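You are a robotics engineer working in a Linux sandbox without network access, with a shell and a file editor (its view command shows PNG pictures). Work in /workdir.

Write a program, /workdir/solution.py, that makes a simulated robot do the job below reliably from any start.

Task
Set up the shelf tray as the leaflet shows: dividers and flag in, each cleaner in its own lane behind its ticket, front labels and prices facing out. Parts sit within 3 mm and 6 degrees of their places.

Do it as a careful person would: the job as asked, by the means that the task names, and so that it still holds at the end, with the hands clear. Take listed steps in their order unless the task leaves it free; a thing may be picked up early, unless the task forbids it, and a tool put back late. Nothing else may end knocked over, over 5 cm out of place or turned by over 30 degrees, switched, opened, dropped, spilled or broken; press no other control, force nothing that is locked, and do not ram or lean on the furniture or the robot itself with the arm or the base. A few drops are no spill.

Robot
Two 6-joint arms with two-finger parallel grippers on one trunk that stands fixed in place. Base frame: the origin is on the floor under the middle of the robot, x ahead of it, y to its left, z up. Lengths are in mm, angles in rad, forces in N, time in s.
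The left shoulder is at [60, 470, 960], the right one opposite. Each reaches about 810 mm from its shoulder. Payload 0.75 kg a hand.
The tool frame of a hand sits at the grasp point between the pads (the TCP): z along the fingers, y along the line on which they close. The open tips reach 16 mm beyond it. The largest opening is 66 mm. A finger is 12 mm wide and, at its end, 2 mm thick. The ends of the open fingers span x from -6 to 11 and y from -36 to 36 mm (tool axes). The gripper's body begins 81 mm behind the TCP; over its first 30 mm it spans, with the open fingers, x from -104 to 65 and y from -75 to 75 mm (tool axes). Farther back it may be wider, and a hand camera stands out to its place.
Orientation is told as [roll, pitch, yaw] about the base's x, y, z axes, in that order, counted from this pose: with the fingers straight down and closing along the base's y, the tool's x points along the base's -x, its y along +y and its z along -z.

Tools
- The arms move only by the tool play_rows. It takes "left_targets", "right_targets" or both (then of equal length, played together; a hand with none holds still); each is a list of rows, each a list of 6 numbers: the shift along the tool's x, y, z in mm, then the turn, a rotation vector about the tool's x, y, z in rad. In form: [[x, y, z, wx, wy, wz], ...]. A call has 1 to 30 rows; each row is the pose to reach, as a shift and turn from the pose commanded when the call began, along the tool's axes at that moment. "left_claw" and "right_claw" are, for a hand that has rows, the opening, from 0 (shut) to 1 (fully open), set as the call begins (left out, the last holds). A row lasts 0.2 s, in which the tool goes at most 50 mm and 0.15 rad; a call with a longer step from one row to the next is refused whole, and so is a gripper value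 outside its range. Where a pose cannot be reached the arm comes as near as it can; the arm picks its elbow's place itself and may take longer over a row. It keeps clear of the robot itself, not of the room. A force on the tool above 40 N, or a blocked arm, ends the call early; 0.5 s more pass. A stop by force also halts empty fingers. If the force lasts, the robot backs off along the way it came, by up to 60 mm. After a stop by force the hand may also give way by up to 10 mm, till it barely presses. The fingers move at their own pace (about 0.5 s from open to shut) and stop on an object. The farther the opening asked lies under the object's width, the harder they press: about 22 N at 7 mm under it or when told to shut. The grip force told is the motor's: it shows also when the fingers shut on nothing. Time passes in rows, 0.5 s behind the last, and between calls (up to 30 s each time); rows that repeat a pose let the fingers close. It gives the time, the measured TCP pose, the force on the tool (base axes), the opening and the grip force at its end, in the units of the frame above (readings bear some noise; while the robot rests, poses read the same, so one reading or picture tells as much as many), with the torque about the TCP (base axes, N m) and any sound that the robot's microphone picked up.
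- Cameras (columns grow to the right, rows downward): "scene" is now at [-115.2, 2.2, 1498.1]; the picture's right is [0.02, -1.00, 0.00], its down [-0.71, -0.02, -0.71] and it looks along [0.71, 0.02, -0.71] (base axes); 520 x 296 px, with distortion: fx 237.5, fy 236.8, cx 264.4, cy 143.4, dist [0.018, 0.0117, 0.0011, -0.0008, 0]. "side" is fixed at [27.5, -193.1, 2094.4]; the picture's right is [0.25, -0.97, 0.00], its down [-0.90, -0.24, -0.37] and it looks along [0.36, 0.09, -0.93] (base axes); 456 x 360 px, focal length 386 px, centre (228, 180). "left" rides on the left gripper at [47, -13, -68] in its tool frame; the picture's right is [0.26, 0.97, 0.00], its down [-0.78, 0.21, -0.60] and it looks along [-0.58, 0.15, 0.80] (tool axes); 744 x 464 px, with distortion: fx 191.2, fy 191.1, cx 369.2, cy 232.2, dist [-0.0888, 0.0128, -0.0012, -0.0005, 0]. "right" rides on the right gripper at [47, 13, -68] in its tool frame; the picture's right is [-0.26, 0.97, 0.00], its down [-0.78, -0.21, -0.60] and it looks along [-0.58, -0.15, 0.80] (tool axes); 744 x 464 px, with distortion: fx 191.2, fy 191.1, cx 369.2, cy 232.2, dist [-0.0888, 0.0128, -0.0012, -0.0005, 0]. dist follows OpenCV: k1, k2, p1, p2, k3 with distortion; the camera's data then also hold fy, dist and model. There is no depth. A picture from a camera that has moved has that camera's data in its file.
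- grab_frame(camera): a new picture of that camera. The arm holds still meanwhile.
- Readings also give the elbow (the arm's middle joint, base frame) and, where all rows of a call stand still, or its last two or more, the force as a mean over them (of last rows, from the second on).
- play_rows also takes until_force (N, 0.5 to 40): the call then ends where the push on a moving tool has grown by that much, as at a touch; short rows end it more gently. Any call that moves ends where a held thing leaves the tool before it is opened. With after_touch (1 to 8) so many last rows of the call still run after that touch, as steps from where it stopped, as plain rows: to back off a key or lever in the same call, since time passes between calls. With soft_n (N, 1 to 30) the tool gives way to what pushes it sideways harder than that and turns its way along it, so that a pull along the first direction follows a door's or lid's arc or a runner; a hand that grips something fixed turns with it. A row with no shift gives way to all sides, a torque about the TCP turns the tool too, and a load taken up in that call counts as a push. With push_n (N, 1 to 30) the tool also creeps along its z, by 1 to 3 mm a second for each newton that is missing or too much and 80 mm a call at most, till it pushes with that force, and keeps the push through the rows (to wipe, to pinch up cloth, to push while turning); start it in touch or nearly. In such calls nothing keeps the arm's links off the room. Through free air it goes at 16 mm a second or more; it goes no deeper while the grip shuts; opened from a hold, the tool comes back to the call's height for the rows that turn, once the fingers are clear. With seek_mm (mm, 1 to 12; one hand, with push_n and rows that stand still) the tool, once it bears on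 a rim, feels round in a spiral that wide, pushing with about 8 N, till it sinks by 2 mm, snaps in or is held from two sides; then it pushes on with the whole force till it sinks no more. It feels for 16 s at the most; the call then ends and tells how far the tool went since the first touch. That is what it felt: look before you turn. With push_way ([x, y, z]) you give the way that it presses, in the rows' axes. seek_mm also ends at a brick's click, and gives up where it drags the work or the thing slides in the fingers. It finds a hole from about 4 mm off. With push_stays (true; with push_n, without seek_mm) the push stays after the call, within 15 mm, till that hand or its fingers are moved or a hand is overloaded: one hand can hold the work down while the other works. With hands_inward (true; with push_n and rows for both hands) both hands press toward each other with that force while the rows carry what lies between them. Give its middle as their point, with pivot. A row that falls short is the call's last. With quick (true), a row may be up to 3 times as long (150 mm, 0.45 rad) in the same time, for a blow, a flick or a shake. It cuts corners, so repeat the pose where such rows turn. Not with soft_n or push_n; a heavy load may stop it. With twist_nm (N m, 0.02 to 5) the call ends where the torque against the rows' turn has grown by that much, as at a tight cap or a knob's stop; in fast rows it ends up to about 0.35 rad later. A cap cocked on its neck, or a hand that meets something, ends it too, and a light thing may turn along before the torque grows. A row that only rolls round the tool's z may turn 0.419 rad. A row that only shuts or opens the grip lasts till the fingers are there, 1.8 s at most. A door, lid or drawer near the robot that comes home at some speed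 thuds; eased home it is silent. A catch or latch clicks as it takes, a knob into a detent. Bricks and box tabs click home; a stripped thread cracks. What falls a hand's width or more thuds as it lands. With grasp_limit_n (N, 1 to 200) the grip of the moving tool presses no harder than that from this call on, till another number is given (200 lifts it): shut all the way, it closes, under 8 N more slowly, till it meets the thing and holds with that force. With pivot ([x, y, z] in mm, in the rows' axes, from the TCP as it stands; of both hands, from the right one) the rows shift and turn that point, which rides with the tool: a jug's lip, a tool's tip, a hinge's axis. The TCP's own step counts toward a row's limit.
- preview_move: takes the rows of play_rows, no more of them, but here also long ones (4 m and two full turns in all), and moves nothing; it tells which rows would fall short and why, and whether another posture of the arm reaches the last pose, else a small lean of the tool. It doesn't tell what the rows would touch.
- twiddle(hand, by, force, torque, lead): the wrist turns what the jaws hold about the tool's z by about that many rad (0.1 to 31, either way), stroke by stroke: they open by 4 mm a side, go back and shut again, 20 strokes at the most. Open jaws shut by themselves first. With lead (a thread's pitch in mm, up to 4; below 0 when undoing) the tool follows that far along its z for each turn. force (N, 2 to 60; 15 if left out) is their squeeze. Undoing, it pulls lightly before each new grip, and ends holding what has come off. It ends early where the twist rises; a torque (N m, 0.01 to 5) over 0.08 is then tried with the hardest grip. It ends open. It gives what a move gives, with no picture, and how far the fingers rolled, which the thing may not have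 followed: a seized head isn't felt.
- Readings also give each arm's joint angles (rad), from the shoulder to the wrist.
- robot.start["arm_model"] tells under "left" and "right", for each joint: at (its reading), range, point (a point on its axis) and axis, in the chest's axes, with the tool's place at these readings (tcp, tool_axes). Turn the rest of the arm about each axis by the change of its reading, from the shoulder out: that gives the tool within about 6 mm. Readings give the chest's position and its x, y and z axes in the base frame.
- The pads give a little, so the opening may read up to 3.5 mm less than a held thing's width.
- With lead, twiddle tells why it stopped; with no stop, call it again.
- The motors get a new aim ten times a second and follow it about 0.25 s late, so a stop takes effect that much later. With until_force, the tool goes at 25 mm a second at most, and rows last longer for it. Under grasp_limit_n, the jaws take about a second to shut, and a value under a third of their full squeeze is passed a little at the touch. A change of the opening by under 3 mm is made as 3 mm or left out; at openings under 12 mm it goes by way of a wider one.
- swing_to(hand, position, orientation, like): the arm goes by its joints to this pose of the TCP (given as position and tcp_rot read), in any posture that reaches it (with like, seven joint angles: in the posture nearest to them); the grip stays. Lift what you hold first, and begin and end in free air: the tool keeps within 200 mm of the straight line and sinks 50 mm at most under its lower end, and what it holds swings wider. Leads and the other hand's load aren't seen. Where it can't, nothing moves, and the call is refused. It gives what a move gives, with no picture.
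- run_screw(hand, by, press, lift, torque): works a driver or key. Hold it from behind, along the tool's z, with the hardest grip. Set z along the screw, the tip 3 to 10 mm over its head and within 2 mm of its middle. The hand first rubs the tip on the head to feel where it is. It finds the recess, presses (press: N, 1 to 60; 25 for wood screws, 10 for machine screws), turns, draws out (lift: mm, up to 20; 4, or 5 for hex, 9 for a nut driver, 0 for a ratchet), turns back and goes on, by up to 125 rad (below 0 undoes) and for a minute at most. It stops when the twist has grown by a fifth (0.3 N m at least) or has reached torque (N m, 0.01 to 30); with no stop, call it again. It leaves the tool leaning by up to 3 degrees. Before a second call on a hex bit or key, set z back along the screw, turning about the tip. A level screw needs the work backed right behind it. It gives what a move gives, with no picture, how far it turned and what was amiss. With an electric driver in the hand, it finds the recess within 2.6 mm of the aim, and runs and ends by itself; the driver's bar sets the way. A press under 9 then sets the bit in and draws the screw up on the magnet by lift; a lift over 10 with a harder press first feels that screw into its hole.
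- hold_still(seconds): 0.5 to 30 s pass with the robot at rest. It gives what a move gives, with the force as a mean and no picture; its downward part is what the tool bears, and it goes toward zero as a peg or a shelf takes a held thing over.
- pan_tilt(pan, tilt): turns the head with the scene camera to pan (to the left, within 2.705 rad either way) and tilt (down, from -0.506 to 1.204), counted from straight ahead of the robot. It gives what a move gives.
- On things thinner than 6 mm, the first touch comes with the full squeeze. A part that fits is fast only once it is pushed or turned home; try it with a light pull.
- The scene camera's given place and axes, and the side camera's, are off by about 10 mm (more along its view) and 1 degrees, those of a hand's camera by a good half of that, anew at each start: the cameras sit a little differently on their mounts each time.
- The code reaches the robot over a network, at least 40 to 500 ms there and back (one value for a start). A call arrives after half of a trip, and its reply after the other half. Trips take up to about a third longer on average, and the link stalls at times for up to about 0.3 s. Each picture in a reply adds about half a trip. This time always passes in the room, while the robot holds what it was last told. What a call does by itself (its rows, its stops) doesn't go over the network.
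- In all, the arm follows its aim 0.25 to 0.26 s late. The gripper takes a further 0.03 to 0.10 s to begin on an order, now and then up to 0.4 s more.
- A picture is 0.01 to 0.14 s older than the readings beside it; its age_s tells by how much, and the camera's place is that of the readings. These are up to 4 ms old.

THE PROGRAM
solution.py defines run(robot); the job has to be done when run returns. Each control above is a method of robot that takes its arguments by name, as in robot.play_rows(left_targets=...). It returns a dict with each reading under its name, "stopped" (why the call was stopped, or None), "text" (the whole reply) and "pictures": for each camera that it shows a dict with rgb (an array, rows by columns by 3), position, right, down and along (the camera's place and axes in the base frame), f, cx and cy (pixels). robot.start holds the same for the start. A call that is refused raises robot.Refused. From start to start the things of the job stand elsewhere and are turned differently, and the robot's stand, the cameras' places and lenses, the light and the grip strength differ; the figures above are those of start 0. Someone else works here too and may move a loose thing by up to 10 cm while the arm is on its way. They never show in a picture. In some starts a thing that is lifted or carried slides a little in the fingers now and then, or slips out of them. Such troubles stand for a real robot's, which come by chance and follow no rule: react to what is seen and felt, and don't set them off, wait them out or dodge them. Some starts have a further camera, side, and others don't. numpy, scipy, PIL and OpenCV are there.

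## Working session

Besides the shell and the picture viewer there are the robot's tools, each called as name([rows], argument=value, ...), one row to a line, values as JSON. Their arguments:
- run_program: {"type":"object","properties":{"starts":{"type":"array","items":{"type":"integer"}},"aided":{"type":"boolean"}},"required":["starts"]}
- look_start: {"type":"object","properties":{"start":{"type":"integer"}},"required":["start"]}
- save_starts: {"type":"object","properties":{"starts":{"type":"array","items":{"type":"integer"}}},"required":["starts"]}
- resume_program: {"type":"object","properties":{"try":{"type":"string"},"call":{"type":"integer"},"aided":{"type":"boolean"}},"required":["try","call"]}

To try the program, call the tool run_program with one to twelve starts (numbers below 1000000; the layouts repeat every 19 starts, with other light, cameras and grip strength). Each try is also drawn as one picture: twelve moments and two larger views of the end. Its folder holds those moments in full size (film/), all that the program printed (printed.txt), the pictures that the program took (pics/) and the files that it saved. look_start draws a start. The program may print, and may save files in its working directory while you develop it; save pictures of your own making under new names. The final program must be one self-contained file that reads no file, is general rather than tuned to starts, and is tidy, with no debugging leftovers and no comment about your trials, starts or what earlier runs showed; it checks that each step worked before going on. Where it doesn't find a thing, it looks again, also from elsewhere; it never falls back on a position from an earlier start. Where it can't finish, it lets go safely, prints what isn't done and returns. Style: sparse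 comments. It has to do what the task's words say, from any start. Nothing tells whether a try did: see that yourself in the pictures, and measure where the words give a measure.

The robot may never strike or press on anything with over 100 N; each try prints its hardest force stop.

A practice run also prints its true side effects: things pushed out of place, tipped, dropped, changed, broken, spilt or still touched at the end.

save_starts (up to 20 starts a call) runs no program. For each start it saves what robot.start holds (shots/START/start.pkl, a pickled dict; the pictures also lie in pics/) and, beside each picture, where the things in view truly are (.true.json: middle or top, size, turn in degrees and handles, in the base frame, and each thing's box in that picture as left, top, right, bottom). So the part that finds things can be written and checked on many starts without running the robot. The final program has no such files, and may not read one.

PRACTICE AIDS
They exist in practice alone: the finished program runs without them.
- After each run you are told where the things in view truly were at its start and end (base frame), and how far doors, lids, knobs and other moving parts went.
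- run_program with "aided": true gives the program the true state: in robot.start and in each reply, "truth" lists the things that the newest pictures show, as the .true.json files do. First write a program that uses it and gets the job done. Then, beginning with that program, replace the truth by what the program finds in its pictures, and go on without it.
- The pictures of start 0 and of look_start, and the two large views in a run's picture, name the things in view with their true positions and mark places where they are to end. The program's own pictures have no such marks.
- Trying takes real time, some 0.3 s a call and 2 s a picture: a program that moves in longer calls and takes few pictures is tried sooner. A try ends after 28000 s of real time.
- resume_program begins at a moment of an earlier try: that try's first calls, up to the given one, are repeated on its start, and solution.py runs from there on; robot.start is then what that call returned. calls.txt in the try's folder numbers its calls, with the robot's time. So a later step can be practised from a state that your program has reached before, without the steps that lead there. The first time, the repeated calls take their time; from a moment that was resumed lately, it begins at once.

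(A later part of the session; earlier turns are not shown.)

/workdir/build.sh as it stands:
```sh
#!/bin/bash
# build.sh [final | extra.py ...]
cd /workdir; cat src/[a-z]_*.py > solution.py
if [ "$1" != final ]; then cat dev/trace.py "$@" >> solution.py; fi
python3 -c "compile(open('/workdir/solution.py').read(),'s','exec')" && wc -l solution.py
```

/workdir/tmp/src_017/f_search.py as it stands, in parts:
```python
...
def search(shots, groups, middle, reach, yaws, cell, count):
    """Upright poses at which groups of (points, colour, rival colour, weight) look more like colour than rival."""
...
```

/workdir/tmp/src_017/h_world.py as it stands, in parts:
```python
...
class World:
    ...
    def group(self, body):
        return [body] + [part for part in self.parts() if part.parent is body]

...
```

```bash
cd /workdir && grep -E "PLAN|RELEASED|lower" runs/018_start134/trace.txt | sed -E 's/ +/ /g; s/\[ /[/g; s/\. / /g' | cut -c1-170 | tail -24; for s in 133 134 135 136 137 139 140 142 143 144; do grep -A18 "REVIEW \[" runs/018_start$s/trace.txt | grep " end " | sed -E 's/true-bel.*//' | python3 -c "
import sys,re,numpy as np
o=[]
for l in sys.stdin:
    v=np.array(re.search(r'\[(.*)\]',l).group(1).split(),float)
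    if np.hypot(*v[:2])>1.4: o.append((l.split('[')[0].split()[1],v[:2].tolist(),v[5]))
print($s,o)"; done
```

```text
[659 p227 1443s] PLAN toilet cleaner right [573 -251 1025.] az41 t20u > [483 -235 1025.] az-41 t20u stand carton [-35 110.] true-bel [-1.2 0.4 0.8 0.2] | tray true-bel [1
[683 p235 1502s] lower True
[688 p237 1507s] RELEASED toilet cleaner [1.1 0.5 -0 -0.1 0 -0.1] true-bel [-2 1.3 0.8 -0 ] | tray true-bel [1.5 -0.4 -0.1 -0.8]
[688 p237 1507s] PLAN toilet cleaner right [481 -236 1025.] az79 t48u > [457 24 1033.] az30 t48u stand tray [-31 -43.7] true-bel [-2 1.3 0.8 -0 ] | tray true-bel [1.5 -0.
[712 p245 1571s] lower True
[717 p247 1577s] RELEASED toilet cleaner [0.7 -1.2 -0 -0.1 -0.1 -0.2] true-bel [0.1 0.7 -0.1 -0.6] | tray true-bel [1.2 -0.6 -0.1 -0.8]
[717 p247 1577s] PLAN toilet cleaner left [460 27 1034.] az-30 t35u > [466 194 1034.] az-60 t35u goal true-bel [0.1 0.7 -0.1 -0.6] | tray true-bel [1.2 -0.6 -0.1 -0.8]
[742 p255 1651s] lower True
[747 p257 1657s] RELEASED toilet cleaner [-0.3 0.5 0 -0 0 0.1] true-bel [1.5 -0.1 -0.2 0.1] | tray true-bel [1.2 -0.9 -0.1 -0.8]
[747 p257 1657s] PLAN bathroom cleaner right [543 -385 1048.] az-37 t20T > [484 -286 1048.] az-56 t20T stand carton [-35 55.] true-bel [-0.8 0.1 1.3 1 ] | tray true-bel [
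[771 p265 1721s] lower True
[776 p267 1726s] RELEASED bathroom cleaner [-1.3 -0.2 -0 -0 0.1 0.4] true-bel [-0.8 0.7 0.9 -0.6] | tray true-bel [1.2 -0.8 -0.1 -0.8]
[776 p267 1726s] PLAN bathroom cleaner right [487 -297 1049.] az95 t60u > [463 95 1058.] az45 t60u goal true-bel [-0.8 0.7 0.9 -0.6] | tray true-bel [1.2 -0.8 -0.1 -0.8]
[796 p272 1772s] PLAN bathroom cleaner right [485 -294 1049.] az95 t60u > [463 95 1058.] az45 t60u goal true-bel [-0.5 0.8 0.9 -1.1] | tray true-bel [1.2 -0.8 -0.1 -0.8]
[829 p280 1856s] lower True
[834 p282 1862s] RELEASED bathroom cleaner [-1.2 -0.9 -0 0 -0 -1 ] true-bel [0 -1.1 -0.2 -2.8] | tray true-bel [1.4 -0.8 -0.1 -0.8]
[834 p282 1862s] PLAN floor cleaner right [529 -473 1060.] az27 t60u > [463 14 1070.] az30 t60u goal true-bel [-9.6 485.3 9.5 3.1] | tray true-bel [1.4 -0.8 -0.1 -0.8]
[855 p287 1909s] PLAN floor cleaner right [528 -474 1060.] az27 t60u > [462 13 1070.] az30 t60u goal true-bel [-8.6 486.4 9.5 2.7] | tray true-bel [1.4 -0.7 -0.1 -0.8]
[879 p295 1966s] lower True
[884 p297 1972s] RELEASED floor cleaner [0.7 0.1 -0.1 0.1 -0 0.7] true-bel [56.6 -1.1 -0 -0.5] | tray true-bel [1.4 -0.5 -0.1 -0.8]
[886 p298 1980s] PLAN bleach right [560 -319 1034.] az8 t35u > [469 -75 1043.] az60 t35u goal true-bel [-0.9 0.1 1.4 0.8] | tray true-bel [1.4 -0.5 -0.1 -0.8]
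[914 p306 2049s] lower False
[926 p310 2081s] lower True
[931 p312 2087s] RELEASED bleach [0.5 -0.1 -0 0 -0 -0.1] true-bel [0.2 -0.5 0.1 -0.7] | tray true-bel [1.5 -0.5 -0 -0.8]
133 [('floor', [1.0, 1.0], np.float64(-0.1)), ('floor', [0.5, -1.8], np.float64(0.2))]
134 [('toilet', [-1.6, 0.6], np.float64(1.7)), ('bathroom', [-1.8, -1.0], np.float64(-2.0))]
135 [('floor', [1.7, 0.4], np.float64(1.4))]
136 []
137 [('floor', [1.2, 1.0], np.float64(0.2))]
139 []
140 [('divider', [0.5, 2.3], np.float64(0.3))]
142 [('floor', [103.3, -468.3], np.float64(9.8))]
143 []
144 []
```

```bash
cd /workdir && cat src/a_*.py src/b_*.py src/c_*.py
```

```text
"""Sets up the shelf tray: dividers, tickets, flag, then the back and the front row of cleaners.

All poses live in one Kalman filter, together with the errors of the arms and camera mounts. Pictures feed it
through edge fits of solid models; the free hand watches while the other one sets a thing down.
"""
import collections
import contextlib
import itertools

import cv2
import numpy as np
from scipy.ndimage import gaussian_filter, gaussian_filter1d, maximum_filter1d, minimum_filter1d
from scipy.spatial import ConvexHull

rad = np.radians
UP = np.array([0., 0., 1.])
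RNG = np.random.default_rng(1)


# ---------------------------------------------------------------- geometry

def rot(v):
    return cv2.Rodrigues(np.asarray(v, float))[0]


def rotvec(R):
    w = np.array([R[2, 1] - R[1, 2], R[0, 2] - R[2, 0], R[1, 0] - R[0, 1]]) / 2
    s, c = np.linalg.norm(w), (np.trace(R) - 1) / 2
    if s < 1e-6:
        return w if c > 0 else cv2.Rodrigues(np.ascontiguousarray(R))[0].ravel()
    return w * np.arctan2(s, c) / s


def turn(axis, angle):
    i, j = (axis + 1) % 3, (axis + 2) % 3
    R = np.zeros(np.shape(angle) + (3, 3))
    R[..., axis, axis] = 1
    R[..., i, i] = R[..., j, j] = np.cos(angle)
    R[..., j, i] = np.sin(angle)
    R[..., i, j] = -np.sin(angle)
    return R


def frame(p=(0, 0, 0), R=np.eye(3)):
    T = np.zeros(np.broadcast_shapes(np.shape(p)[:-1], R.shape[:-2]) + (4, 4))
    T[..., :3, :3], T[..., :3, 3], T[..., 3, 3] = R, p, 1
    return T


def inv(T):
    return np.linalg.inv(T)


def put(T, P):
    P = np.asarray(P, float)
    return P @ np.swapaxes(T[..., :3, :3], -1, -2) + (T[..., :3, 3] if P.ndim == 1 else T[..., None, :3, 3])


def shifted(T, d):
    return frame(T[..., :3, 3] + d, T[..., :3, :3])


def step(x):
    return frame(x[:3], rot(x[3:]))


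def unstep(T):
    return np.r_[T[:3, 3], rotvec(T[:3, :3])]


def adjoint(T):
    R = T[:3, :3]
    return np.block([[R, np.cross(T[:3, 3], R.T).T], [np.zeros((3, 3)), R]])


def norm(v):
    return np.linalg.norm(v, axis=-1)


def unit(v):
    return v / np.maximum(norm(v), 1e-12)[..., None]


def heading(T):
    return np.arctan2(T[1, 0] - T[0, 1], T[0, 0] + T[1, 1])


def upright(x, y, z, yaw=0.):
    return frame((x, y, z), turn(2, yaw))


def spread(mm, deg):
    return np.r_[np.broadcast_to(mm, 3), rad(np.broadcast_to(deg, 3))]


# ---------------------------------------------------------------- arm kinematics

SHOULDER = {'left': np.array([60., 470, 960]), 'right': np.array([60., -470, 960])}
AXES = (2, 1, 1, 2, 1, 2)
LINKS = np.array([[0, 0, 0], [59.55, 0, 300], [0, 0, 300], [0, 0, 0], [0, 0, 0], [0, 0, 199.8]])
Q_LOW, Q_HIGH = np.array([-2.6, -1.5, .40, -2.7, -1.75, -2.95]), np.array([2.6, 1.15, 2.8, 2.7, 2.12, 2.95])
DOWN = np.diag([-1., 1, -1])


def chain(side, q):
    """Frames at the six joints, then the tool."""
    T, out = frame(SHOULDER[side]), []
    for k, (axis, link) in enumerate(zip(AXES, LINKS)):
        T = T @ frame(R=turn(axis, q[..., k]))
        out.append(T)
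        T = T @ frame(link)
    return out + [T]


def joints(side, T, bow):
    """Joint angles for tool poses, with the wrist bent down (bow 1) or up (bow -1); NaN beyond reach."""
    w = T[..., :3, 3] - T[..., :3, 2] * LINKS[5, 2] - SHOULDER[side]
    upper, fore, crank = norm(LINKS[1]), LINKS[2, 2], np.arctan2(LINKS[1, 0], LINKS[1, 2])
    c = (norm(w) ** 2 - upper ** 2 - fore ** 2) / (2 * upper * fore)
    bend = np.arccos(np.where(np.abs(c) < 1.03, np.clip(c, -1, 1), np.nan))
    yaw = np.arctan2(w[..., 1], w[..., 0])
    rise = np.arctan2(norm(w[..., :2]), w[..., 2]) - np.arctan2(fore * np.sin(bend), upper + fore * np.cos(bend))
    M = turn(1, -rise - bend) @ turn(2, -yaw) @ T[..., :3, :3]
    return np.stack([yaw, rise - crank, bend + crank, np.arctan2(bow * M[..., 1, 2], bow * M[..., 0, 2]),
                     bow * np.arccos(np.clip(M[..., 2, 2], -1, 1)),
                     np.arctan2(bow * M[..., 2, 1], -bow * M[..., 2, 0])], -1)


def slack(q, straight=.2):
    """Distance to the nearest joint limit or to a nearly straight wrist; negative beyond."""
    return np.nan_to_num(np.minimum(np.minimum(q - Q_LOW, Q_HIGH - q).min(-1), np.abs(q[..., 4]) - straight), nan=-1)


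def attitude(azimuth, tilt, roll=0.):
    return turn(2, azimuth) @ turn(1, -tilt) @ DOWN @ turn(2, roll)


# ---------------------------------------------------------------- solids

class Shape:
    """Union of convex pieces, each given as (corner points, colour)."""

    def __init__(self, pieces):
        self.hulls = [np.asarray(p, float) for p, _ in pieces]
        self.corners = np.vstack(self.hulls)
        self.colours = np.array([c for _, c in pieces], float)
        self.low, self.high = self.corners.min(0), self.corners.max(0)
        self.middle, self.radius = (self.low + self.high) / 2, norm(self.high - self.low) / 2
        self.pieces, ends, faces, owner, first = [], [], [], [], 0
        for n, (points, _) in enumerate(pieces):
            hull = ConvexHull(points)
            E = hull.equations
            i, k = np.nonzero(hull.neighbors > np.arange(len(E))[:, None])
            j = hull.neighbors[i, k]
            bent = (E[i, :3] * E[j, :3]).sum(1) < 1 - 1e-7
            i, j, k = i[bent], j[bent], k[bent]
            ends.append(first + np.c_[hull.simplices[i, (k + 1) % 3], hull.simplices[i, (k + 2) % 3]])
            faces.append(np.stack([E[i], E[j]], 1))
            owner.append(np.full(len(i), n))
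            self.pieces.append((np.unique(E.round(5), axis=0), hull.min_bound, hull.max_bound))
            first += len(points)
        self.ends, self.faces, self.owner = np.vstack(ends), np.vstack(faces), np.concatenate(owner)

    def outline(self, eye):
        """Edges on the outline of a piece as seen from eye, with their outward directions."""
        front = self.faces[..., :3] @ eye + self.faces[..., 3] > 0
        k = np.flatnonzero(front[:, 0] != front[:, 1])
        A, B = self.corners[self.ends[k, 0]], self.corners[self.ends[k, 1]]
        out = unit(np.cross(A - eye, B - A))
        return k, A, B, out * np.sign((out * self.faces[k, :, :3].sum(1)).sum(1))[:, None]

    def cast(self, eye, rays):
        """Distance to the first hit of each ray, and the piece that it hits."""
        depth, hit = np.full(len(rays), np.inf), np.full(len(rays), -1)
        slope = 1 / np.where(np.abs(rays) < 1e-9, 1e-9, rays)

        def through(low, high, i):
            a, b = (low - eye) * slope[i], (high - eye) * slope[i]
            return i[np.maximum(a, b).min(1) > np.maximum(np.minimum(a, b).max(1), 0)]

        near = through(self.low, self.high, np.arange(len(rays)))
        for n, (planes, low, high) in enumerate(self.pieces if len(near) else ()):
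            i = through(low, high, near)
            if len(i):
                along = rays[i] @ planes[:, :3].T
                t = -(planes[:, :3] @ eye + planes[:, 3]) / np.where(along == 0, 1e-12, along)
                enter = np.where(along < 0, t, 0).max(1)
                ok = (enter < np.where(along >= 0, t, np.inf).min(1)) & (enter < depth[i])
                depth[i[ok]], hit[i[ok]] = enter[ok], n
        return depth, hit

    def distance(self, P, most):
        """Lower bound on the distance of each point, capped at most."""
        d = np.full(len(P), float(most))
        near = np.flatnonzero(((P > self.low - most) & (P < self.high + most)).all(1))
        Q = P[near]
        for planes, low, high in self.pieces if len(near) else ():
            boxed = norm(np.maximum(np.maximum(low - Q, Q - high), 0))
            i = np.flatnonzero(boxed < most)
            inside = (Q[i] @ planes[:, :3].T + planes[:, 3]).max(1)
            d[near[i]] = np.minimum(d[near[i]], np.where(boxed[i] > 0, np.maximum(inside, boxed[i]), inside))
        return d

    def skin(self, pitch):
        """Points spread over the surface."""
        found = []
        for V in self.hulls:
            for a, b, c in V[ConvexHull(V).simplices]:
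                m = int(max(norm(a - b), norm(b - c), norm(c - a)) / pitch * 2) + 1
                s, t = np.triu_indices(m + 1)
                found.append(a + np.outer(s, b - a) / m + np.outer(m - t, c - a) / m)
        P = np.vstack(found)
        P = P[np.argsort(-norm(P - self.middle))]
        return P[np.unique(np.floor(P / pitch), axis=0, return_index=True)[1]]


def box(x, y, z, colour):
    return np.array(list(itertools.product(x, y, z)), float), colour


def ring(z, depth, width, y, power, n=32):
    a = np.arange(n) * 2 * np.pi / n
    c, s = np.cos(a), np.sin(a)
    r = (np.abs(c) ** power + np.abs(s) ** power) ** (-1 / power)
    return np.c_[depth * r * c, y + width * r * s, np.full(n, z)]


def loft(rows, colour):
    rings = [ring(*row) for row in rows]
    return [(np.vstack(pair), colour) for pair in zip(rings, rings[1:])]


def surface(rows, angle, z):
    """Points of a loft at some bearings and heights."""
    depth, width, y, power = (np.interp(z, [row[0] for row in rows], [row[k] for row in rows]) for k in (1, 2, 3, 4))
    c, s = np.cos(angle), np.sin(angle)
    r = (np.abs(c) ** power + np.abs(s) ** power) ** (-1 / power)
    return np.stack(np.broadcast_arrays(depth * r * c, y + width * r * s, z), -1)


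def sticker(rows, side, y, z, colour):
    """A label on the front (side -1) or the back (side 1) of a loft."""
    Y, Z = (a.ravel() for a in np.meshgrid(np.linspace(*y, 7), z))
    depth, width, mid, power = (np.interp(Z, [row[0] for row in rows], [row[k] for row in rows]) for k in (1, 2, 3, 4))
    X = max(row[1] for row in rows if row[0] > z[0] - 12) * (1 - np.abs((Y - mid) / width) ** power) ** (1 / power)
    return np.c_[side * (X + .3), Y, Z], colour


# ---------------------------------------------------------------- the things (x ahead, y left, origin under the middle)

TABLE_Z = 876.
TABLE, GREY, PALE, SLATE, SHADE = (65, 72, 82), (120, 125, 128), (185, 188, 190), (80, 90, 102), (30, 33, 38)
WHITE, BLACK, CARD, TAN, UNSEEN = (145, 147, 146), (36, 36, 38), (135, 100, 70), (142, 126, 100), (np.nan,) * 3
SLOTS, LANES = (79.2, 7.2, -95.), (121.3, 43.2, -43.7, -129.)
POCKET_X, SOCKET_X, FLOOR_Z, FRONT_Z, BACK_Z, SOCKET_Z = -80.6, 82., 12., 28., 40., 47.7
DIVIDER_SEATS, TICKET_SEATS = [(-50, y) for y in (-118, -158, -198)], [(x, y) for x in (-60, -105) for y in (10, -61)]
IN_SOCKET = frame((0, 0, (SOCKET_Z - FLOOR_Z) / 2))


def tray_pieces():
    pieces = [box((-90.6, 90.6), (-167.1, 167.1), (3.5, FLOOR_Z), GREY),
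              box((-74, -61.8), (-161.6, 161.6), (FLOOR_Z, FRONT_Z + .3), SLATE),
              box((62.6, 74.2), (-161.6, 161.6), (FLOOR_Z, BACK_Z), SLATE),
              box((SOCKET_X - 5.8, SOCKET_X + 5.8), (-9.4, 9.4), (FLOOR_Z, SOCKET_Z), SLATE),
              box((SOCKET_X - 3, SOCKET_X + 2.2), (-6.6, 6.6), (40, SOCKET_Z + .1), SHADE)]
    for s in (-1, 1):
        pieces += [box((-74.3, 74.3), (161.6 * s, 165.4 * s), (FLOOR_Z, 56.8), GREY),
                   box((-74.3, 74.3), (161.6 * s, 165.4 * s), (56.8, 57), PALE)]
    for y in LANES:
        pieces += [box((-85.5, -74), (y - 32.9, y + 32.9), (FLOOR_Z, FRONT_Z - .4), SLATE),
                   box((POCKET_X - 2.7, POCKET_X + 2.5), (y - 30.5, y + 30.5), (20, FRONT_Z - .3), SHADE)]
    for y in SLOTS:
        pieces += [box((-71.5, -61.7), (y - 2.7, y + 2.7), (FLOOR_Z, FRONT_Z + .4), SHADE),
                   box((62.5, 70.5), (y - 2.7, y + 2.7), (FLOOR_Z, BACK_Z + .1), SHADE)]
    return pieces


def holder_pieces():
    return ([box((-123.6, 25), (-218, 46.4), (0, 8), BLACK), box((-5, 5), (-9.5, 9.5), (8, 41), BLACK)]
            + [box((x - 73.3, x + 73.3), (y - 4.2, y + 4.2), (8, 25.5), BLACK) for x, y in DIVIDER_SEATS]
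            + [box((x - 4.2, x + 4.2), (y - 33, y + 33), (8, 24.5), BLACK) for x, y in TICKET_SEATS])


def carton_pieces():
    return ([box((-89.7, 89.7), (-174.7, 174.7), (0, 4), (85, 62, 45))]
            + [box((s * 89.7, s * 87), (-174.7, 174.7), (0, 36), CARD) for s in (-1, 1)]
            + [box((-89.7, 89.7), (s * 174.7, s * 172), (0, 36), CARD) for s in (-1, 1)])


def divider_pieces():
    rims = [((-71, 71), (64.8, 65)), ((-71, -70.8), (0, 64.8)), ((70.8, 71), (0, 64.8))]
    return [box((-70.8, 70.8), (-2, 2), (0, 64.8), WHITE)] + [box(x, (-2, 2), z, PALE) for x, z in rims]


def ticket_pieces(colour):
    return [box((-2, 2), (-30, 30), (0, 50), colour), box((-2.2, -2), (-27.2, 27.2), (20.7, 45.4), (170, 170, 165))]


def flag_pieces():
    return [box((-3, 3), (-6.3, 6.3), (0, 179), (175, 177, 176)), box((-2, 2), (-44, 44), (179, 235), (190, 40, 35))]


def spout(ends):
    """A cone between two rings, each given as height, y, radius and its tilt toward -y."""
    return np.vstack([ring(0, r, r, 0, 2, 16) @ turn(0, rad(tilt)).T + (0, y, z) for z, y, r, tilt in ends]), TAN


def bottle_pieces(kind):
    rows, (low, high, wide, narrow, y) = kind['rows'], kind['cap']
    body, cap, label = kind['colours']
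    pieces = loft(rows, body) + loft([(low, wide, wide, y, 2), (high, narrow, narrow, y, 2)], cap)
    return pieces + [sticker(rows, side, *place, label) for side, place in zip((-1, 1), kind['labels'])] + kind['more']


# rows: height, half depth, half width, y of the middle, squareness; cap: from, to, radii, y; places: back, front, aside
CLEANERS = {
    'toilet cleaner': dict(
        rows=[(0, 13.3, 27.4, 0, 3.3), (5, 18.1, 31.1, 0, 3.2), (40, 18.2, 32.8, -.1, 3.7),
              (86.3, 16.3, 32.8, 1.2, 3.5), (94.6, 16.8, 29.7, 4.4, 3), (115.5, 14.3, 18.2, 16.7, 2.5),
              (128.1, 12.1, 11.9, 17.8, 2.1)],
        cap=(128.8, 139.4, 12.4, 11.6, 16.5), labels=[((-15.2, 27.8), (11.9, 94)), ((-14.9, 27.4), (12.5, 91))],
        colours=[(28, 55, 59), TAN, (76, 102, 80)], places=(21.4, -33.6, -.7),
        more=[spout([(139.4, 16.5, 9.8, 0), (147.1, 11.5, 6.9, 35)]),
              spout([(147.1, 11.5, 4.4, 35), (156, 5.3, 3.4, 35)])]),
    'bathroom cleaner': dict(
        rows=[(0, 12, 22.7, 0, 3.4), (5, 16.3, 27, 0, 3.2), (20, 16.6, 26.8, 0, 2.9), (68.7, 16.3, 24.3, 0, 3),
              (120.1, 16.5, 26.5, 0, 3.4), (140.7, 16.5, 27.1, 0, 2.9), (148.1, 15.2, 21.5, 0, 2.4),
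              (153.5, 11.6, 11.6, 0, 2)],
        cap=(154.2, 178.8, 13.2, 11.7, 0), labels=[((-19.1, 19.3), (29.9, 119.2)), ((-18.4, 19.4), (31.1, 117.2))],
        colours=[(185, 125, 18), (78, 50, 42), (145, 162, 80)], places=(21.3, -33.7, 0), more=[]),
    'floor cleaner': dict(
        rows=[(0, 14.8, 32.6, 0, 4.2), (6, 20.1, 37.9, 0, 4), (20, 21.5, 43, -.2, 4.1), (139.2, 21.2, 42.8, -.1, 4.3),
              (153.5, 19.8, 36.4, 2.7, 3.5), (161.3, 16.8, 26.1, 4.3, 2.4), (165.6, 12, 12.6, 3.7, 2.1)],
        cap=(166.4, 185.9, 11.8, 11, 3.7), labels=[((-12.2, 36), (22.7, 124.1)), ((-11.7, 35.2), (25.1, 122.2))],
        colours=[(155, 146, 188), (70, 105, 38), (165, 162, 135)], places=(24.2, -32.8, .3), more=[]),
    'bleach': dict(
        rows=[(z, r, r, 0, 2) for z, r in (
            (0, 18.9), (3, 23.4), (9, 25.7), (69.9, 26.1), (74, 25.3), (80.4, 22.3), (84.2, 21.1),
            (99.6, 25.7), (116.5, 24.6), (125.3, 20.7), (132.2, 15.4), (137.2, 9.7))],
        cap=(137.9, 151.9, 11, 10.5, 0), labels=[],
        colours=[(125, 168, 145), (38, 38, 42), None], places=(30.7, -29.8, 0),
        more=loft([(z, 26.3, 26.3, 0, 2) for z in (18.2, 62.3)], (160, 157, 145)))}
# Label artwork: half of the bearings that it spans, heights, ground colour, marks (bearings, heights, colour)
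PRINT = {
    'toilet cleaner': (60, (12, 92), (11, 40, 46), [
        (132, 206, 10, 93, (62, 85, 64)), (144, 198, 68, 87, (102, 107, 90)), (142, 198, 34, 50, (33, 53, 44)),
        (132, 206, 22, 33, (57, 46, 34)), (336, 406, 11, 91, (70, 87, 70)), (345, 397, 22, 40, (108, 107, 109))]),
    'bathroom cleaner': (33, (34, 116), (130, 137, 66), [
        (158, 203, 91, 112, (188, 164, 85)), (145, 214, 67, 82, (102, 102, 51)), (152, 208, 41, 48, (110, 112, 56)),
        (338, 384, 109, 114, (109, 109, 58)), (330, 392, 43, 62, (159, 157, 151)), (328, 392, 33, 41, (110, 111, 54))]),
    'floor cleaner': (50, (26, 122), (148, 138, 160), [
        (136, 196, 24, 124, (155, 148, 128)), (144, 188, 97, 119, (119, 107, 102)), (152, 180, 55, 80, (101, 115, 66)),
        (199, 221, 46, 118, (75, 70, 80)), (320, 344, 46, 118, (75, 70, 80)), (346, 404, 25, 122, (148, 141, 125))]),
    'bleach': (90, (19, 61), (148, 142, 132), [
        (0, 360, 20, 21.5, (70, 75, 62)), (0, 360, 57.5, 59, (70, 75, 62)), (134, 224, 44.5, 50.5, (80, 87, 72)),
        (150, 206, 32, 38, (120, 103, 76)), (164, 194, 24.5, 27.5, (100, 104, 90)), (272, 304, 24, 54, (126, 123, 112)),
        (316, 352, 36, 45, (98, 101, 91)), (366, 420, 27, 52, (152, 148, 152)), (370, 412, 33, 48, (88, 87, 90)),
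        (70, 128, 24, 42, (129, 126, 116)), (74, 124, 48, 52, (96, 99, 87))])}
TICKETS = {'teal': (20, 85, 90), 'yellow': (215, 160, 25), 'purple': (135, 100, 195), 'green': (110, 185, 130)}


def finger_pieces(s):
    def section(z, x, y):
        return box(x, (y[0] * s, y[1] * s), (z,), None)[0]

    tip = [section(16, (-1.2, 8.2), (0, 2)), section(-27, (17.1,), (3.4, 19.8)), section(-47, (-23.7,), (6.1, 20))]
    root = [section(-25, (-12, 16.8), (5, 19)), section(-41, (-17, 22), (6.5, 32)),
            section(-53, (-24, 22), (6.5, 33)), section(-76, (-20, 22), (7, 28))]
    return [(np.vstack(tip), BLACK), (np.vstack(root), UNSEEN)]


def hand_pieces(inset=0):
    return [box(*(np.add(span, (inset, -inset)) for span in spans), UNSEEN) for spans in (
        [(-30, 30), (-75, 75), (-111, -78)], [(-104, -20), (-25, 25), (-135, -81)], [(20, 65), (-30, 30), (-111, -81)],
        [(35, 60), (-26, 26), (-81, -60)], [(-32, 32), (-35, 35), (-200, -111)])]
```

```bash
cd /workdir && cat src/d_*.py src/e_*.py src/f_*.py
```

```text
# ---------------------------------------------------------------- filter

class Belief:
    """Joint covariance of the small errors of all nodes."""

    def __init__(self):
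        self.P, self.nodes = np.zeros((0, 0)), []

    def add(self, node, sd):
        n = len(self.P)
        self.P = np.pad(self.P, (0, len(sd)))
        self.P[n:, n:] = np.diag(np.square(sd))
        self.nodes.append(node)
        return slice(n, len(self.P))

    def save(self):
        return [node.state for node in self.nodes]

    def load(self, states, change=None):
        for node, state in zip(self.nodes, states):
            node.state = state
            if change is not None:
                node.nudge(change[node.part])

    def snapshot(self):
        return self.save(), self.P.copy()

    def restore(self, snapshot):
        self.load(snapshot[0])
        self.P = snapshot[1].copy()

    def absorb(self, J, H, b):
        """Takes in a measurement of J x with information H and gradient b."""
        G = self.P @ J.T @ inv(np.eye(len(J)) + H @ J @ self.P @ J.T)
        self.load(self.save(), G @ b)
        self.P = self.P - G @ H @ J @ self.P
        self.P = (self.P + self.P.T) / 2


class Node:
    """A frame with an uncertain pose on its parent."""

    def __init__(self, belief, parent, T, sd):
        self.belief, self.parent, self.state = belief, parent, T
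        self.part = belief.add(self, sd) if belief else None

    def pose(self):
        return self.parent.pose() @ self.state if self.parent else self.state

    def jacobian(self):
        J = self.parent.jacobian() if self.parent else np.zeros((6, len(self.belief.P)))
        J[:, self.part] += adjoint(self.pose())
        return J

    def against(self, other):
        """Jacobian of this node's pose relative to another, in its own axes."""
        return adjoint(inv(self.pose())) @ (self.jacobian() - (other.jacobian() if other else 0))

    def doubt(self, other):
        J = self.against(other)
        return J @ self.belief.P @ J.T

    def nudge(self, x):
        self.state = self.state @ step(x)

    def loosen(self, sd, axes=np.eye(4)):
        A = adjoint(axes) * sd
        self.belief.P[self.part, self.part] += A @ A.T

    def reset(self, parent, T, sd=0, axes=np.eye(4)):
        self.parent, self.state = parent, T
        self.belief.P[self.part] = self.belief.P[:, self.part] = 0
        self.loosen(sd, axes)

    def pass_to(self, parent):
        A = np.eye(len(self.belief.P))
        A[self.part] = self.against(parent)
        self.belief.P = A @ self.belief.P @ A.T
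        self.state, self.parent = (inv(parent.pose()) if parent else np.eye(4)) @ self.pose(), parent

    def pin(self, T, sd, axes=np.eye(4)):
        """Takes in that the pose on the parent is T, to within sd."""
        H = np.diag(1 / np.square(sd))
        miss = unstep(inv(self.state @ axes) @ T @ axes)
        self.belief.absorb(adjoint(inv(axes)) @ self.against(self.parent), H, H @ miss)


class Body(Node):
    def __init__(self, belief, name, shape, parent=None, T=np.eye(4), sd=np.zeros(6)):
        super().__init__(belief, parent, T, sd)
        self.name, self.shape = name, shape

    @property
    def need(self):
        """The share of its outline that has to show in a picture; less for things of little contrast."""
        return {'holder': .4, 'carton': .4, 'toilet cleaner': .4, 'flag': .35, 'teal ticket': .3}.get(self.name, .5)


# ---------------------------------------------------------------- pictures

OPPONENT = np.array([[.33, .34, .33], [.8, -.8, 0], [.4, .4, -.8]], np.float32).T
SWELL = .25
Match = collections.namedtuple('Match', 'quality step information middle blur')


def tone(rgb):
    """Log brightness and two chromaticities."""
    v = rgb @ OPPONENT
    level = v[..., :1] + 14
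    return np.concatenate([np.log(level), v[..., 1:] / level], -1)


def apart(seen, wanted, light=.42):
    width = .075 + .22 * norm(wanted[..., 1:])
    return (seen - wanted) / np.stack(np.broadcast_arrays(light, width, width), -1)


def unlike(seen, wanted):
    """Distance from a wanted tone, with room for shade."""
    return norm(apart(seen, wanted, np.where(seen[..., 0] < wanted[..., 0], .55, .4)))


def alike(seen, wanted):
    return np.exp(-unlike(seen, wanted) ** 2 / 2)


def told_pose(picture):
    U, _, V = np.linalg.svd(np.array([picture['right'], picture['down'], picture['along']], float).T)
    return frame(picture['position'], U @ V)


class Shot:
    def __init__(self, picture, camera, things):
        rgb = cv2.GaussianBlur(np.asarray(picture['rgb'], np.float32), (0, 0), .6)
        few = rgb[::4, ::4].reshape(-1, 3)
        level = few.mean(1)
        pale = few[(level >= np.percentile(level, 70)) & (np.ptp(few, axis=1) < .3 * level) & (few.max(1) < 250)]
        self.rgb = rgb * (130 / np.median(pale if len(pale) > 200 else few + 1, 0)).astype(np.float32)
        self.camera, self.things, self.hands = camera, things, []
        self.f = np.array([picture['f'], picture.get('fy', picture['f'])], float)
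        self.centre = np.array([picture['cx'], picture['cy']], float)
        self.dist = np.array(picture.get('dist', np.zeros(5)), float)
        self.size = np.array(rgb.shape[1::-1])

    @property
    def bodies(self):
        return self.hands + self.things

    def pixel(self, P, T=None):
        C = put(inv(self.camera.pose() if T is None else T), P)
        z = np.maximum(C[..., 2], 1e-3)
        x, y = np.clip(C[..., 0] / z, -5, 5), np.clip(C[..., 1] / z, -5, 5)
        r = x * x + y * y
        k1, k2, p1, p2, k3 = self.dist
        d = 1 + r * (k1 + r * (k2 + r * k3))
        uv = np.stack([x * d + 2 * p1 * x * y + p2 * (r + 2 * x * x),
                       y * d + p1 * (r + 2 * y * y) + 2 * p2 * x * y], -1)
        return np.where(((C[..., 2] > 5) & (r < 16))[..., None], uv * self.f + self.centre, -1e3)

    def inside(self, uv, margin=4):
        return ((uv > margin) & (uv < self.size - 1 - margin)).all(-1)

    def read(self, uv, image=None):
        uv = uv.astype(np.float32)
        return cv2.remap(self.rgb if image is None else image, uv[..., 0], uv[..., 1], cv2.INTER_LINEAR,
                         borderMode=cv2.BORDER_REPLICATE)

    def blind(self):
        """The pixels that the hands cover."""
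        mask = np.zeros(self.size[::-1], np.uint8)
        for uv in (self.pixel(put(body.pose(), P)) for body in self.hands for P in body.shape.hulls):
            if (uv[:, 0] > -999).sum() > 2:
                cv2.fillConvexPoly(mask, cv2.convexHull(uv[uv[:, 0] > -999].astype(np.int32)), 1)
        return mask

    def cast(self, P):
        """What the rays through the points P meet first: depth, index of the body, colour."""
        eye = self.camera.pose()[:3, 3]
        rays = unit(P - eye)
        depth, hit, colour = np.full(len(P), np.inf), np.full(len(P), -1), np.tile(np.array(TABLE, float), (len(P), 1))
        for n, body in enumerate(self.bodies):
            T = body.pose()
            t, piece = body.shape.cast(put(inv(T), eye), rays @ T[:3, :3])
            first = t < depth
            depth[first], hit[first], colour[first] = t[first], n, body.shape.colours[piece[first]]
        return depth, hit, colour


class Outline:
    """Points on the visible outlines of some bodies, with what is expected on either side."""

    def __init__(self, shot, bodies, pitch, most=500):
        eye, parts = shot.camera.pose()[:3, 3], []
        for body in bodies:
            T = body.pose()
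            local = put(inv(T), eye)
            k, A, B, out = body.shape.outline(local)
            run = np.r_[0, np.cumsum(norm(unit(A - local) - unit(B - local)) * shot.f[0] / pitch)]
            at = np.arange(.5, run[-1])
            i = np.searchsorted(run, at) - 1
            t = ((at - run[i]) / (run[i + 1] - run[i]))[:, None]
            parts.append((put(T, A[i] + t * (B - A)[i]), out[i] @ T[:3, :3].T,
                          body.shape.colours[body.shape.owner[k[i]]], np.full(len(i), shot.bodies.index(body))))
        self.P, self.out, self.colour, self.body = map(np.concatenate, zip(*parts))
        self.uv = shot.pixel(self.P)
        self.keep(shot.inside(self.uv) & np.isfinite(self.colour[:, 0]))
        J = np.stack([shot.pixel(self.P + .01 * e) - self.uv for e in np.eye(3)], -1) * 100
        along = unit(np.einsum('nij,nj->ni', J, np.cross(self.P - eye, self.out)))
        self.normal = along[:, ::-1] * [-1, 1]
        self.normal *= np.sign(np.einsum('ni,nij,nj->n', self.normal, J, self.out))[:, None]
        self.gain = np.einsum('ni,nij->nj', self.normal, J)
        aside = self.out * (1.3 / np.maximum(norm(self.gain), .05))[:, None]
        depth, hit, colour = (a.reshape(3, len(aside), *a.shape[1:])
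                              for a in shot.cast(np.vstack([self.P - aside, self.P + aside, self.P + 3 * aside])))
        same = (hit == self.body) & (colour == self.colour).all(2)
        front = depth < norm(self.P - eye) - 5 * norm(aside) - 1
        covered = front[1] | front[2] & (hit[2] != self.body) | np.isnan(colour[1, :, 0])
        self.contrast, self.open = apart(tone(np.nan_to_num(colour[1])), tone(self.colour)), hit[1] < 0
        self.keep(same[0] & ~same[1] & ~covered)
        self.keep(np.unique(np.linspace(0, len(self.P) - 1, min(most, len(self.P))).astype(int)))

    def keep(self, which):
        self.__dict__ = {name: value[which] for name, value in self.__dict__.items()}

    def rows(self, T):
        """Outward shift of each point, in pixels, for a small step of the frame T."""
        g = self.gain @ T[:3, :3]
        return np.hstack([g, np.cross(put(inv(T), self.P), g)])

    def evidence(self, shot, reach):
        """Offsets across the outline; edge strength at each, and how well the colours there agree."""
        d = np.arange(-reach, reach + .25, .5)
        line = self.uv[:, None] + d[:, None] * self.normal[:, None]
        side = (self.normal[:, ::-1] * [-1.3, 1.3])[:, None]
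        profile = (shot.read(line) + shot.read(line + side) + shot.read(line - side)) / 3
        strength = 2 * norm(gaussian_filter1d(profile @ OPPONENT, 1.3, axis=1, order=1))
        seen = np.pad(tone(profile), ((0, 0), (3, 3), (0, 0)), 'edge')
        wanted = tone(self.colour)[:, None].astype(np.float32)
        D, E = unlike(seen, wanted), apart(seen, wanted)
        agree = (unit(E[:, 6:] - E[:, :-6]) * unit(self.contrast)[:, None]).sum(2)
        sure = np.clip(1.6 * norm(self.contrast) - .4, 0, 1)[:, None]
        gate = .6 * (1 - sure) + sure * np.clip(.2 + agree, 0, 1)
        gate = np.maximum(gate, self.open[:, None] * np.clip(.35 + .7 * (D[:, 6:] - D[:, :-6]), 0, 1))
        return d, strength, np.exp(-D[:, :-6] ** 2 / 6) * gate

    def match(self, shot, width):
        """Offset of the likeliest edge near each point, and the trust in it."""
        d, G, gate = self.evidence(shot, 2 * width + 3)
        worth = np.tanh(G / 6) ** 2 * gate
        peak = (G[:, 1:-1] >= G[:, :-2]) & (G[:, 1:-1] > G[:, 2:])
        score = (worth * G ** .3 * np.exp(-.5 * (d / (1.5 * width + .5)) ** 2))[:, 1:-1] * peak
        i, k = np.arange(len(G)), score.argmax(1) + 1
        a, b, c = G[i, k - 1], G[i, k], G[i, k + 1]
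        return d[k] + .5 * np.clip(.5 * (a - c) / np.minimum(a - 2 * b + c, -1e-6), -1, 1), worth[i, k] * peak[i, k - 1]


def sweep(d, S, J, tries=1200):
    """Cross-entropy search for the x, standard normal beforehand, that maximises the mean of S_i(J_i x)."""
    mean, L, best = np.zeros(J.shape[1]), np.eye(J.shape[1]), np.zeros(J.shape[1])
    rows = np.arange(len(S)) * S.shape[1]
    for _ in range(8):
        w = max(np.sqrt(((J @ L) ** 2).sum(1).mean()) / 2.5, 1.2)
        wide = gaussian_filter1d(maximum_filter1d(S, int(w) * 2 + 1, axis=1), w * .7, axis=1)
        wide[:, 0] = wide[:, -1] = wide.mean(1)
        X = mean + RNG.standard_normal((tries, len(mean))) @ L.T
        X[0] = best
        k = np.clip(((X @ J.T).astype(np.float32) - d[0]) * 2 + .5, 0, len(d) - 1).astype(np.int32)
        top = X[np.argsort(.003 * (X ** 2).sum(1) - wide.ravel()[k + rows].mean(1))[:tries // 25]]
        best, mean, L = top[0], top.mean(0), np.linalg.cholesky(1.3 * np.cov(top.T) + .03 * L @ L.T)
        if w == 1.2:
            break
    return mean


def settle(shot, node, bodies, before, G, L):
    """One descent from the present belief; None if too little is in view."""
    x, scale, blurs = np.zeros(6), 1., []
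    for stage in ('sweep', 'sweep', 1.5, 1., .7):
        node.belief.load(before, G @ x)
        if stage == 'sweep' and blurs and blurs[0] < 3:
            continue
        outline = Outline(shot, bodies, 3, 260 if stage == 'sweep' else 600)
        if len(outline.P) < 14:
            return None
        A, gain = outline.rows(node.pose()) @ L, norm(outline.gain)
        if stage == 'sweep':
            blurs.append(np.percentile(norm(A), 90) * scale)
            if blurs[-1] > 1.2:
                d, strength, gate = outline.evidence(shot, min(70, int(3 * blurs[-1]) + 4))
                x = x + scale * sweep(d, np.tanh(strength / 8) * gate, A * scale)
            scale = min(.35, 4 / blurs[-1] * scale)
            continue
        r, trust = outline.match(shot, stage)
        A, e = np.c_[A, SWELL * np.hypot(1, gain)], np.zeros(7)  # the last unknown is a swelling of the whole outline
        for _ in range(3):
            w = trust / (1 + ((r - A @ e) / (.6 * stage)) ** 2) ** 2 / (.5 + (.35 * gain) ** 2)
            H = (A.T * w) @ A
            e = np.linalg.solve(H + np.eye(7), A.T @ (w * r) - np.r_[x, 0])
        x, r = x + e[:6], r - A @ e
    H = H[:6, :6] - np.outer(H[:6, 6], H[:6, 6]) / (H[6, 6] + 1)
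    expected = np.clip(norm(outline.contrast) - .4, .15, 1)
    met = np.minimum(1, 1.6 * trust) * (np.abs(r) < 1 + .2 * gain)
    return Match((expected * met).sum() / (expected.sum() + 2) * (x @ x < 45), x, H,
                 put(inv(node.pose()), outline.P.mean(0)), blurs[0])


def fit(shot, node, bodies, need):
    """Fits the outlines of bodies by moving node. Returns how well they match; None if they are out of view.

    The filter takes the best of a few descents in, if the match is as good as needed.
    """
    belief, found = node.belief, []
    before, J = belief.save(), node.against(shot.camera)
    L = np.linalg.cholesky(J @ belief.P @ J.T + np.diag(spread(.01, .005) ** 2))
    for _ in range(4):
        new = settle(shot, node, bodies, before, belief.P @ J.T @ inv(L).T, L)
        if new is None:
            break
        again = found and norm(new.step - best.step) < .5
        found.append(new)
        best = max(found, key=lambda match: match.quality - .003 * match.step @ match.step)
        if again or new.blur < 3 or best.quality > .8:
            break
    belief.load(before)
    if not found:
        return None
    if best.quality >= need:
        floor = inv(L) @ adjoint(frame(best.middle)) * spread(.25, .12)
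        soften = inv(np.eye(6) + best.information @ floor @ floor.T)
        belief.absorb(inv(L) @ J, soften @ best.information, soften @ (best.information + np.eye(6)) @ best.step)
    return best.quality


# ---------------------------------------------------------------- search

def probes(root, bodies, toward, pitch):
    """Points of some bodies that face a direction, in the root's axes, and their colours."""
    poses = [inv(root.pose()) @ body.pose() for body in bodies]
    P = np.vstack([put(T, body.shape.corners) for T, body in zip(poses, bodies)])
    eye, across = P.mean(0) + 3000 * unit(toward), np.linalg.svd(toward[None])[2][1:]
    flat = (P - P.mean(0)) @ across.T
    u, v = np.meshgrid(*(np.arange(a + pitch / 2, b, pitch) for a, b in zip(flat.min(0), flat.max(0))))
    rays = unit(P.mean(0) + np.c_[u.ravel(), v.ravel()] @ across - eye)
    depth, colour = np.full(len(rays), np.inf), np.full((len(rays), 3), np.nan)
    for T, body in zip(poses, bodies):
        t, piece = body.shape.cast(put(inv(T), eye), rays @ T[:3, :3])
        first = t < depth
        depth[first], colour[first] = t[first], body.shape.colours[piece[first]]
    seen = np.isfinite(colour[:, 0])
    return eye + rays[seen] * depth[seen, None], colour[seen]


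def search(shots, groups, middle, reach, yaws, cell, count):
    """Upright poses at which groups of (points, colour, rival colour, weight) look more like colour than rival."""
    pad = int(max(norm(points[:, :2]).max() for points, *_ in groups) / cell) + 2
    nx, ny = (int(2 * r / cell) + 1 for r in reach)
    x, y = (m - r + cell * np.arange(-pad, n + pad) for m, r, n in zip(middle, reach, (nx, ny)))
    total, layers, masks = np.zeros((len(yaws), nx, ny), np.float32), {}, [shot.blind() for shot in shots]
    for points, colour, rival, weight in groups:
        wanted, votes = tone(np.array([colour, rival], np.float32)), {}
        for point in points:
            level = round(point[2] / 6) * 6
            if level not in layers:
                P = np.stack(np.broadcast_arrays(x[:, None], y, middle[2] + level), -1).reshape(-1, 3)
                pixels = [shot.pixel(P).reshape(len(x), len(y), 2) for shot in shots]
                layers[level] = [(tone(shot.read(uv)), shot.inside(uv, 0) & (shot.read(uv, mask) == 0))
                                 for shot, uv, mask in zip(shots, pixels, masks)]
            if level not in votes:
                vote = sum(free * (alike(seen, wanted[0]) - alike(seen, wanted[1])) for seen, free in layers[level])
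                votes[level] = vote.astype(np.float32) * (weight / len(points) / len(shots))
            for layer, (i, j) in zip(total, pad + np.rint((turn(2, yaws) @ point)[:, :2] / cell).astype(int)):
                layer += votes[level][i:i + nx, j:j + ny]
    best, found = total.max(0), []
    for _ in range(count):
        i, j = np.unravel_index(best.argmax(), best.shape)
        found.append((best[i, j], upright(x[i + pad], y[j + pad], middle[2], yaws[total[:, i, j].argmax()])))
        best[np.hypot(x[pad:-pad, None] - x[i + pad], y[pad:-pad] - y[j + pad]) < 30] = -9
    return found


def by_colour(points, colours, most=40):
    groups = []
    for colour in np.unique(colours, axis=0):
        P = points[(colours == colour).all(1)]
        groups.append((P[RNG.permutation(len(P))[:most]], colour, TABLE, np.sqrt(len(P))))
    return [(P, colour, rival, weight / sum(g[3] for g in groups)) for P, colour, rival, weight in groups]


def read_label(shot, bottle):
    """Evidence that a bottle is truly turned by 0, 2, 4 ... 358 degrees more than believed, from its print."""
    half, (low, high), ground, marks = PRINT[bottle.name]
    A, Z = np.meshgrid(np.arange(0, 360, 2.), np.arange(low, high, 1.5))
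    wanted = np.tile(np.float32(ground), A.shape + (1,))
    for a, b, bottom, top, colour in marks:
        wanted[((A - a) % 360 <= b - a) & (Z >= bottom) & (Z < top)] = colour
    T, rows = bottle.pose(), CLEANERS[bottle.name]['rows']
    P, beside = (put(T, surface(rows, rad(A + d), Z).reshape(-1, 3)) for d in (0, 2))
    sight = shot.camera.pose()[:3, 3] - P
    face = (unit(np.cross(beside - P, T[:3, 2])) * unit(sight)).sum(1)
    seen = np.flatnonzero((face > .25) & shot.inside(shot.pixel(P)) & (np.abs((A.ravel() + 90) % 180 - 90) <= half))
    w = np.zeros(len(P))
    if len(seen):
        seen = seen[shot.cast(P[seen])[0] > norm(sight[seen]) - 6]
        w[seen] = 1.5 * norm(beside - P)[seen] * face[seen] * (shot.f[0] / norm(sight[seen])) ** 2
    if w.sum() < 60:
        return np.zeros(180)
    blur = max(1., norm(sight[seen]).mean() / shot.f[0] * .6 / np.sqrt(face[seen].mean()))
    w = w.reshape(A.shape + (1,))

    def smooth(image, across, along):
        return gaussian_filter(image, (across, along, 0), mode=('nearest', 'wrap', 'nearest'))

    def detail(image):
        rest = (image - smooth(image * w, 10, 20) / cover) * (1, 1.5, 1.5) * np.sqrt(w)
        return rest.ravel() / np.sqrt((rest ** 2).sum() + 1e-4 * w.sum())

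    cover, wanted = smooth(w, 10, 20) + 1e-9, tone(smooth(wanted, blur, 1.5 * blur))
    pictures = np.array([detail(tone(shot.read(shot.pixel(P + dz * T[:3, 2]).reshape(A.shape + (2,)))))
                         for dz in range(-4, 5)])
    match = np.zeros(180)
    for k in range(180) if half == 90 else (0, 90):
        match[k] = (pictures @ detail(np.roll(wanted, k, 1))).max()
    return -min(w.sum() / 25, 30) * np.log(1 - np.clip(match, 0, .9) ** 2)


def lead(evidence):
    """By how much the best turn beats all that differ much from it."""
    return evidence.max() - np.roll(evidence, -evidence.argmax())[12:-11].max()
```

```bash
cd /workdir && ./build.sh
python3 - <<'EOF'
import random
random.seed(20270103)
L=list(range(19))*5
pool=[]
for rep in range(5):
    l=list(range(19)); random.shuffle(l); pool+=l
S=[random.randrange(100,52000)*19+k for k in pool]
for i in range(0,len(S),12): print(S[i:i+12],[s%19 for s in S[i:i+12]])
open('tmp/pool.txt','w').write(repr(S))
EOF
```

```text
2071 solution.py
[14575, 77228, 959693, 937365, 180792, 569828, 660891, 873426, 283147, 468876, 781870, 168331] [2, 12, 3, 0, 7, 18, 14, 15, 9, 13, 1, 10]
[425872, 176185, 470209, 284947, 262094, 605915, 231298, 946369, 965719, 121561, 197899, 531848] [6, 17, 16, 4, 8, 5, 11, 17, 6, 18, 14, 0]
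[102754, 392438, 372823, 128396, 3632, 47105, 177514, 172033, 966349, 759134, 132022, 214981] [2, 12, 5, 13, 3, 4, 16, 7, 9, 8, 10, 15]
[550764, 953117, 883556, 651801, 327214, 362206, 623314, 735520, 43957, 589202, 917685, 300977] [11, 1, 18, 6, 15, 9, 0, 11, 10, 12, 4, 17]
[654582, 223866, 512910, 746289, 42447, 875902, 823341, 968395, 108506, 927256, 794239, 603922] [13, 8, 5, 7, 1, 2, 14, 3, 16, 18, 1, 7]
[358747, 93968, 884492, 151098, 673585, 518920, 958740, 433255, 768733, 234626, 496228, 492843] [8, 13, 4, 10, 16, 11, 0, 17, 12, 14, 5, 2]
[309272, 235337, 58165, 837041, 350876, 293149, 409800, 22193, 6852, 760594, 881245, 929252] [9, 3, 6, 15, 3, 17, 8, 1, 12, 5, 6, 0]
[334737, 325884, 408993, 890021, 48666, 786784, 464217, 622399, 207130, 398554, 173510] [14, 15, 18, 4, 7, 13, 9, 16, 11, 10, 2]
```

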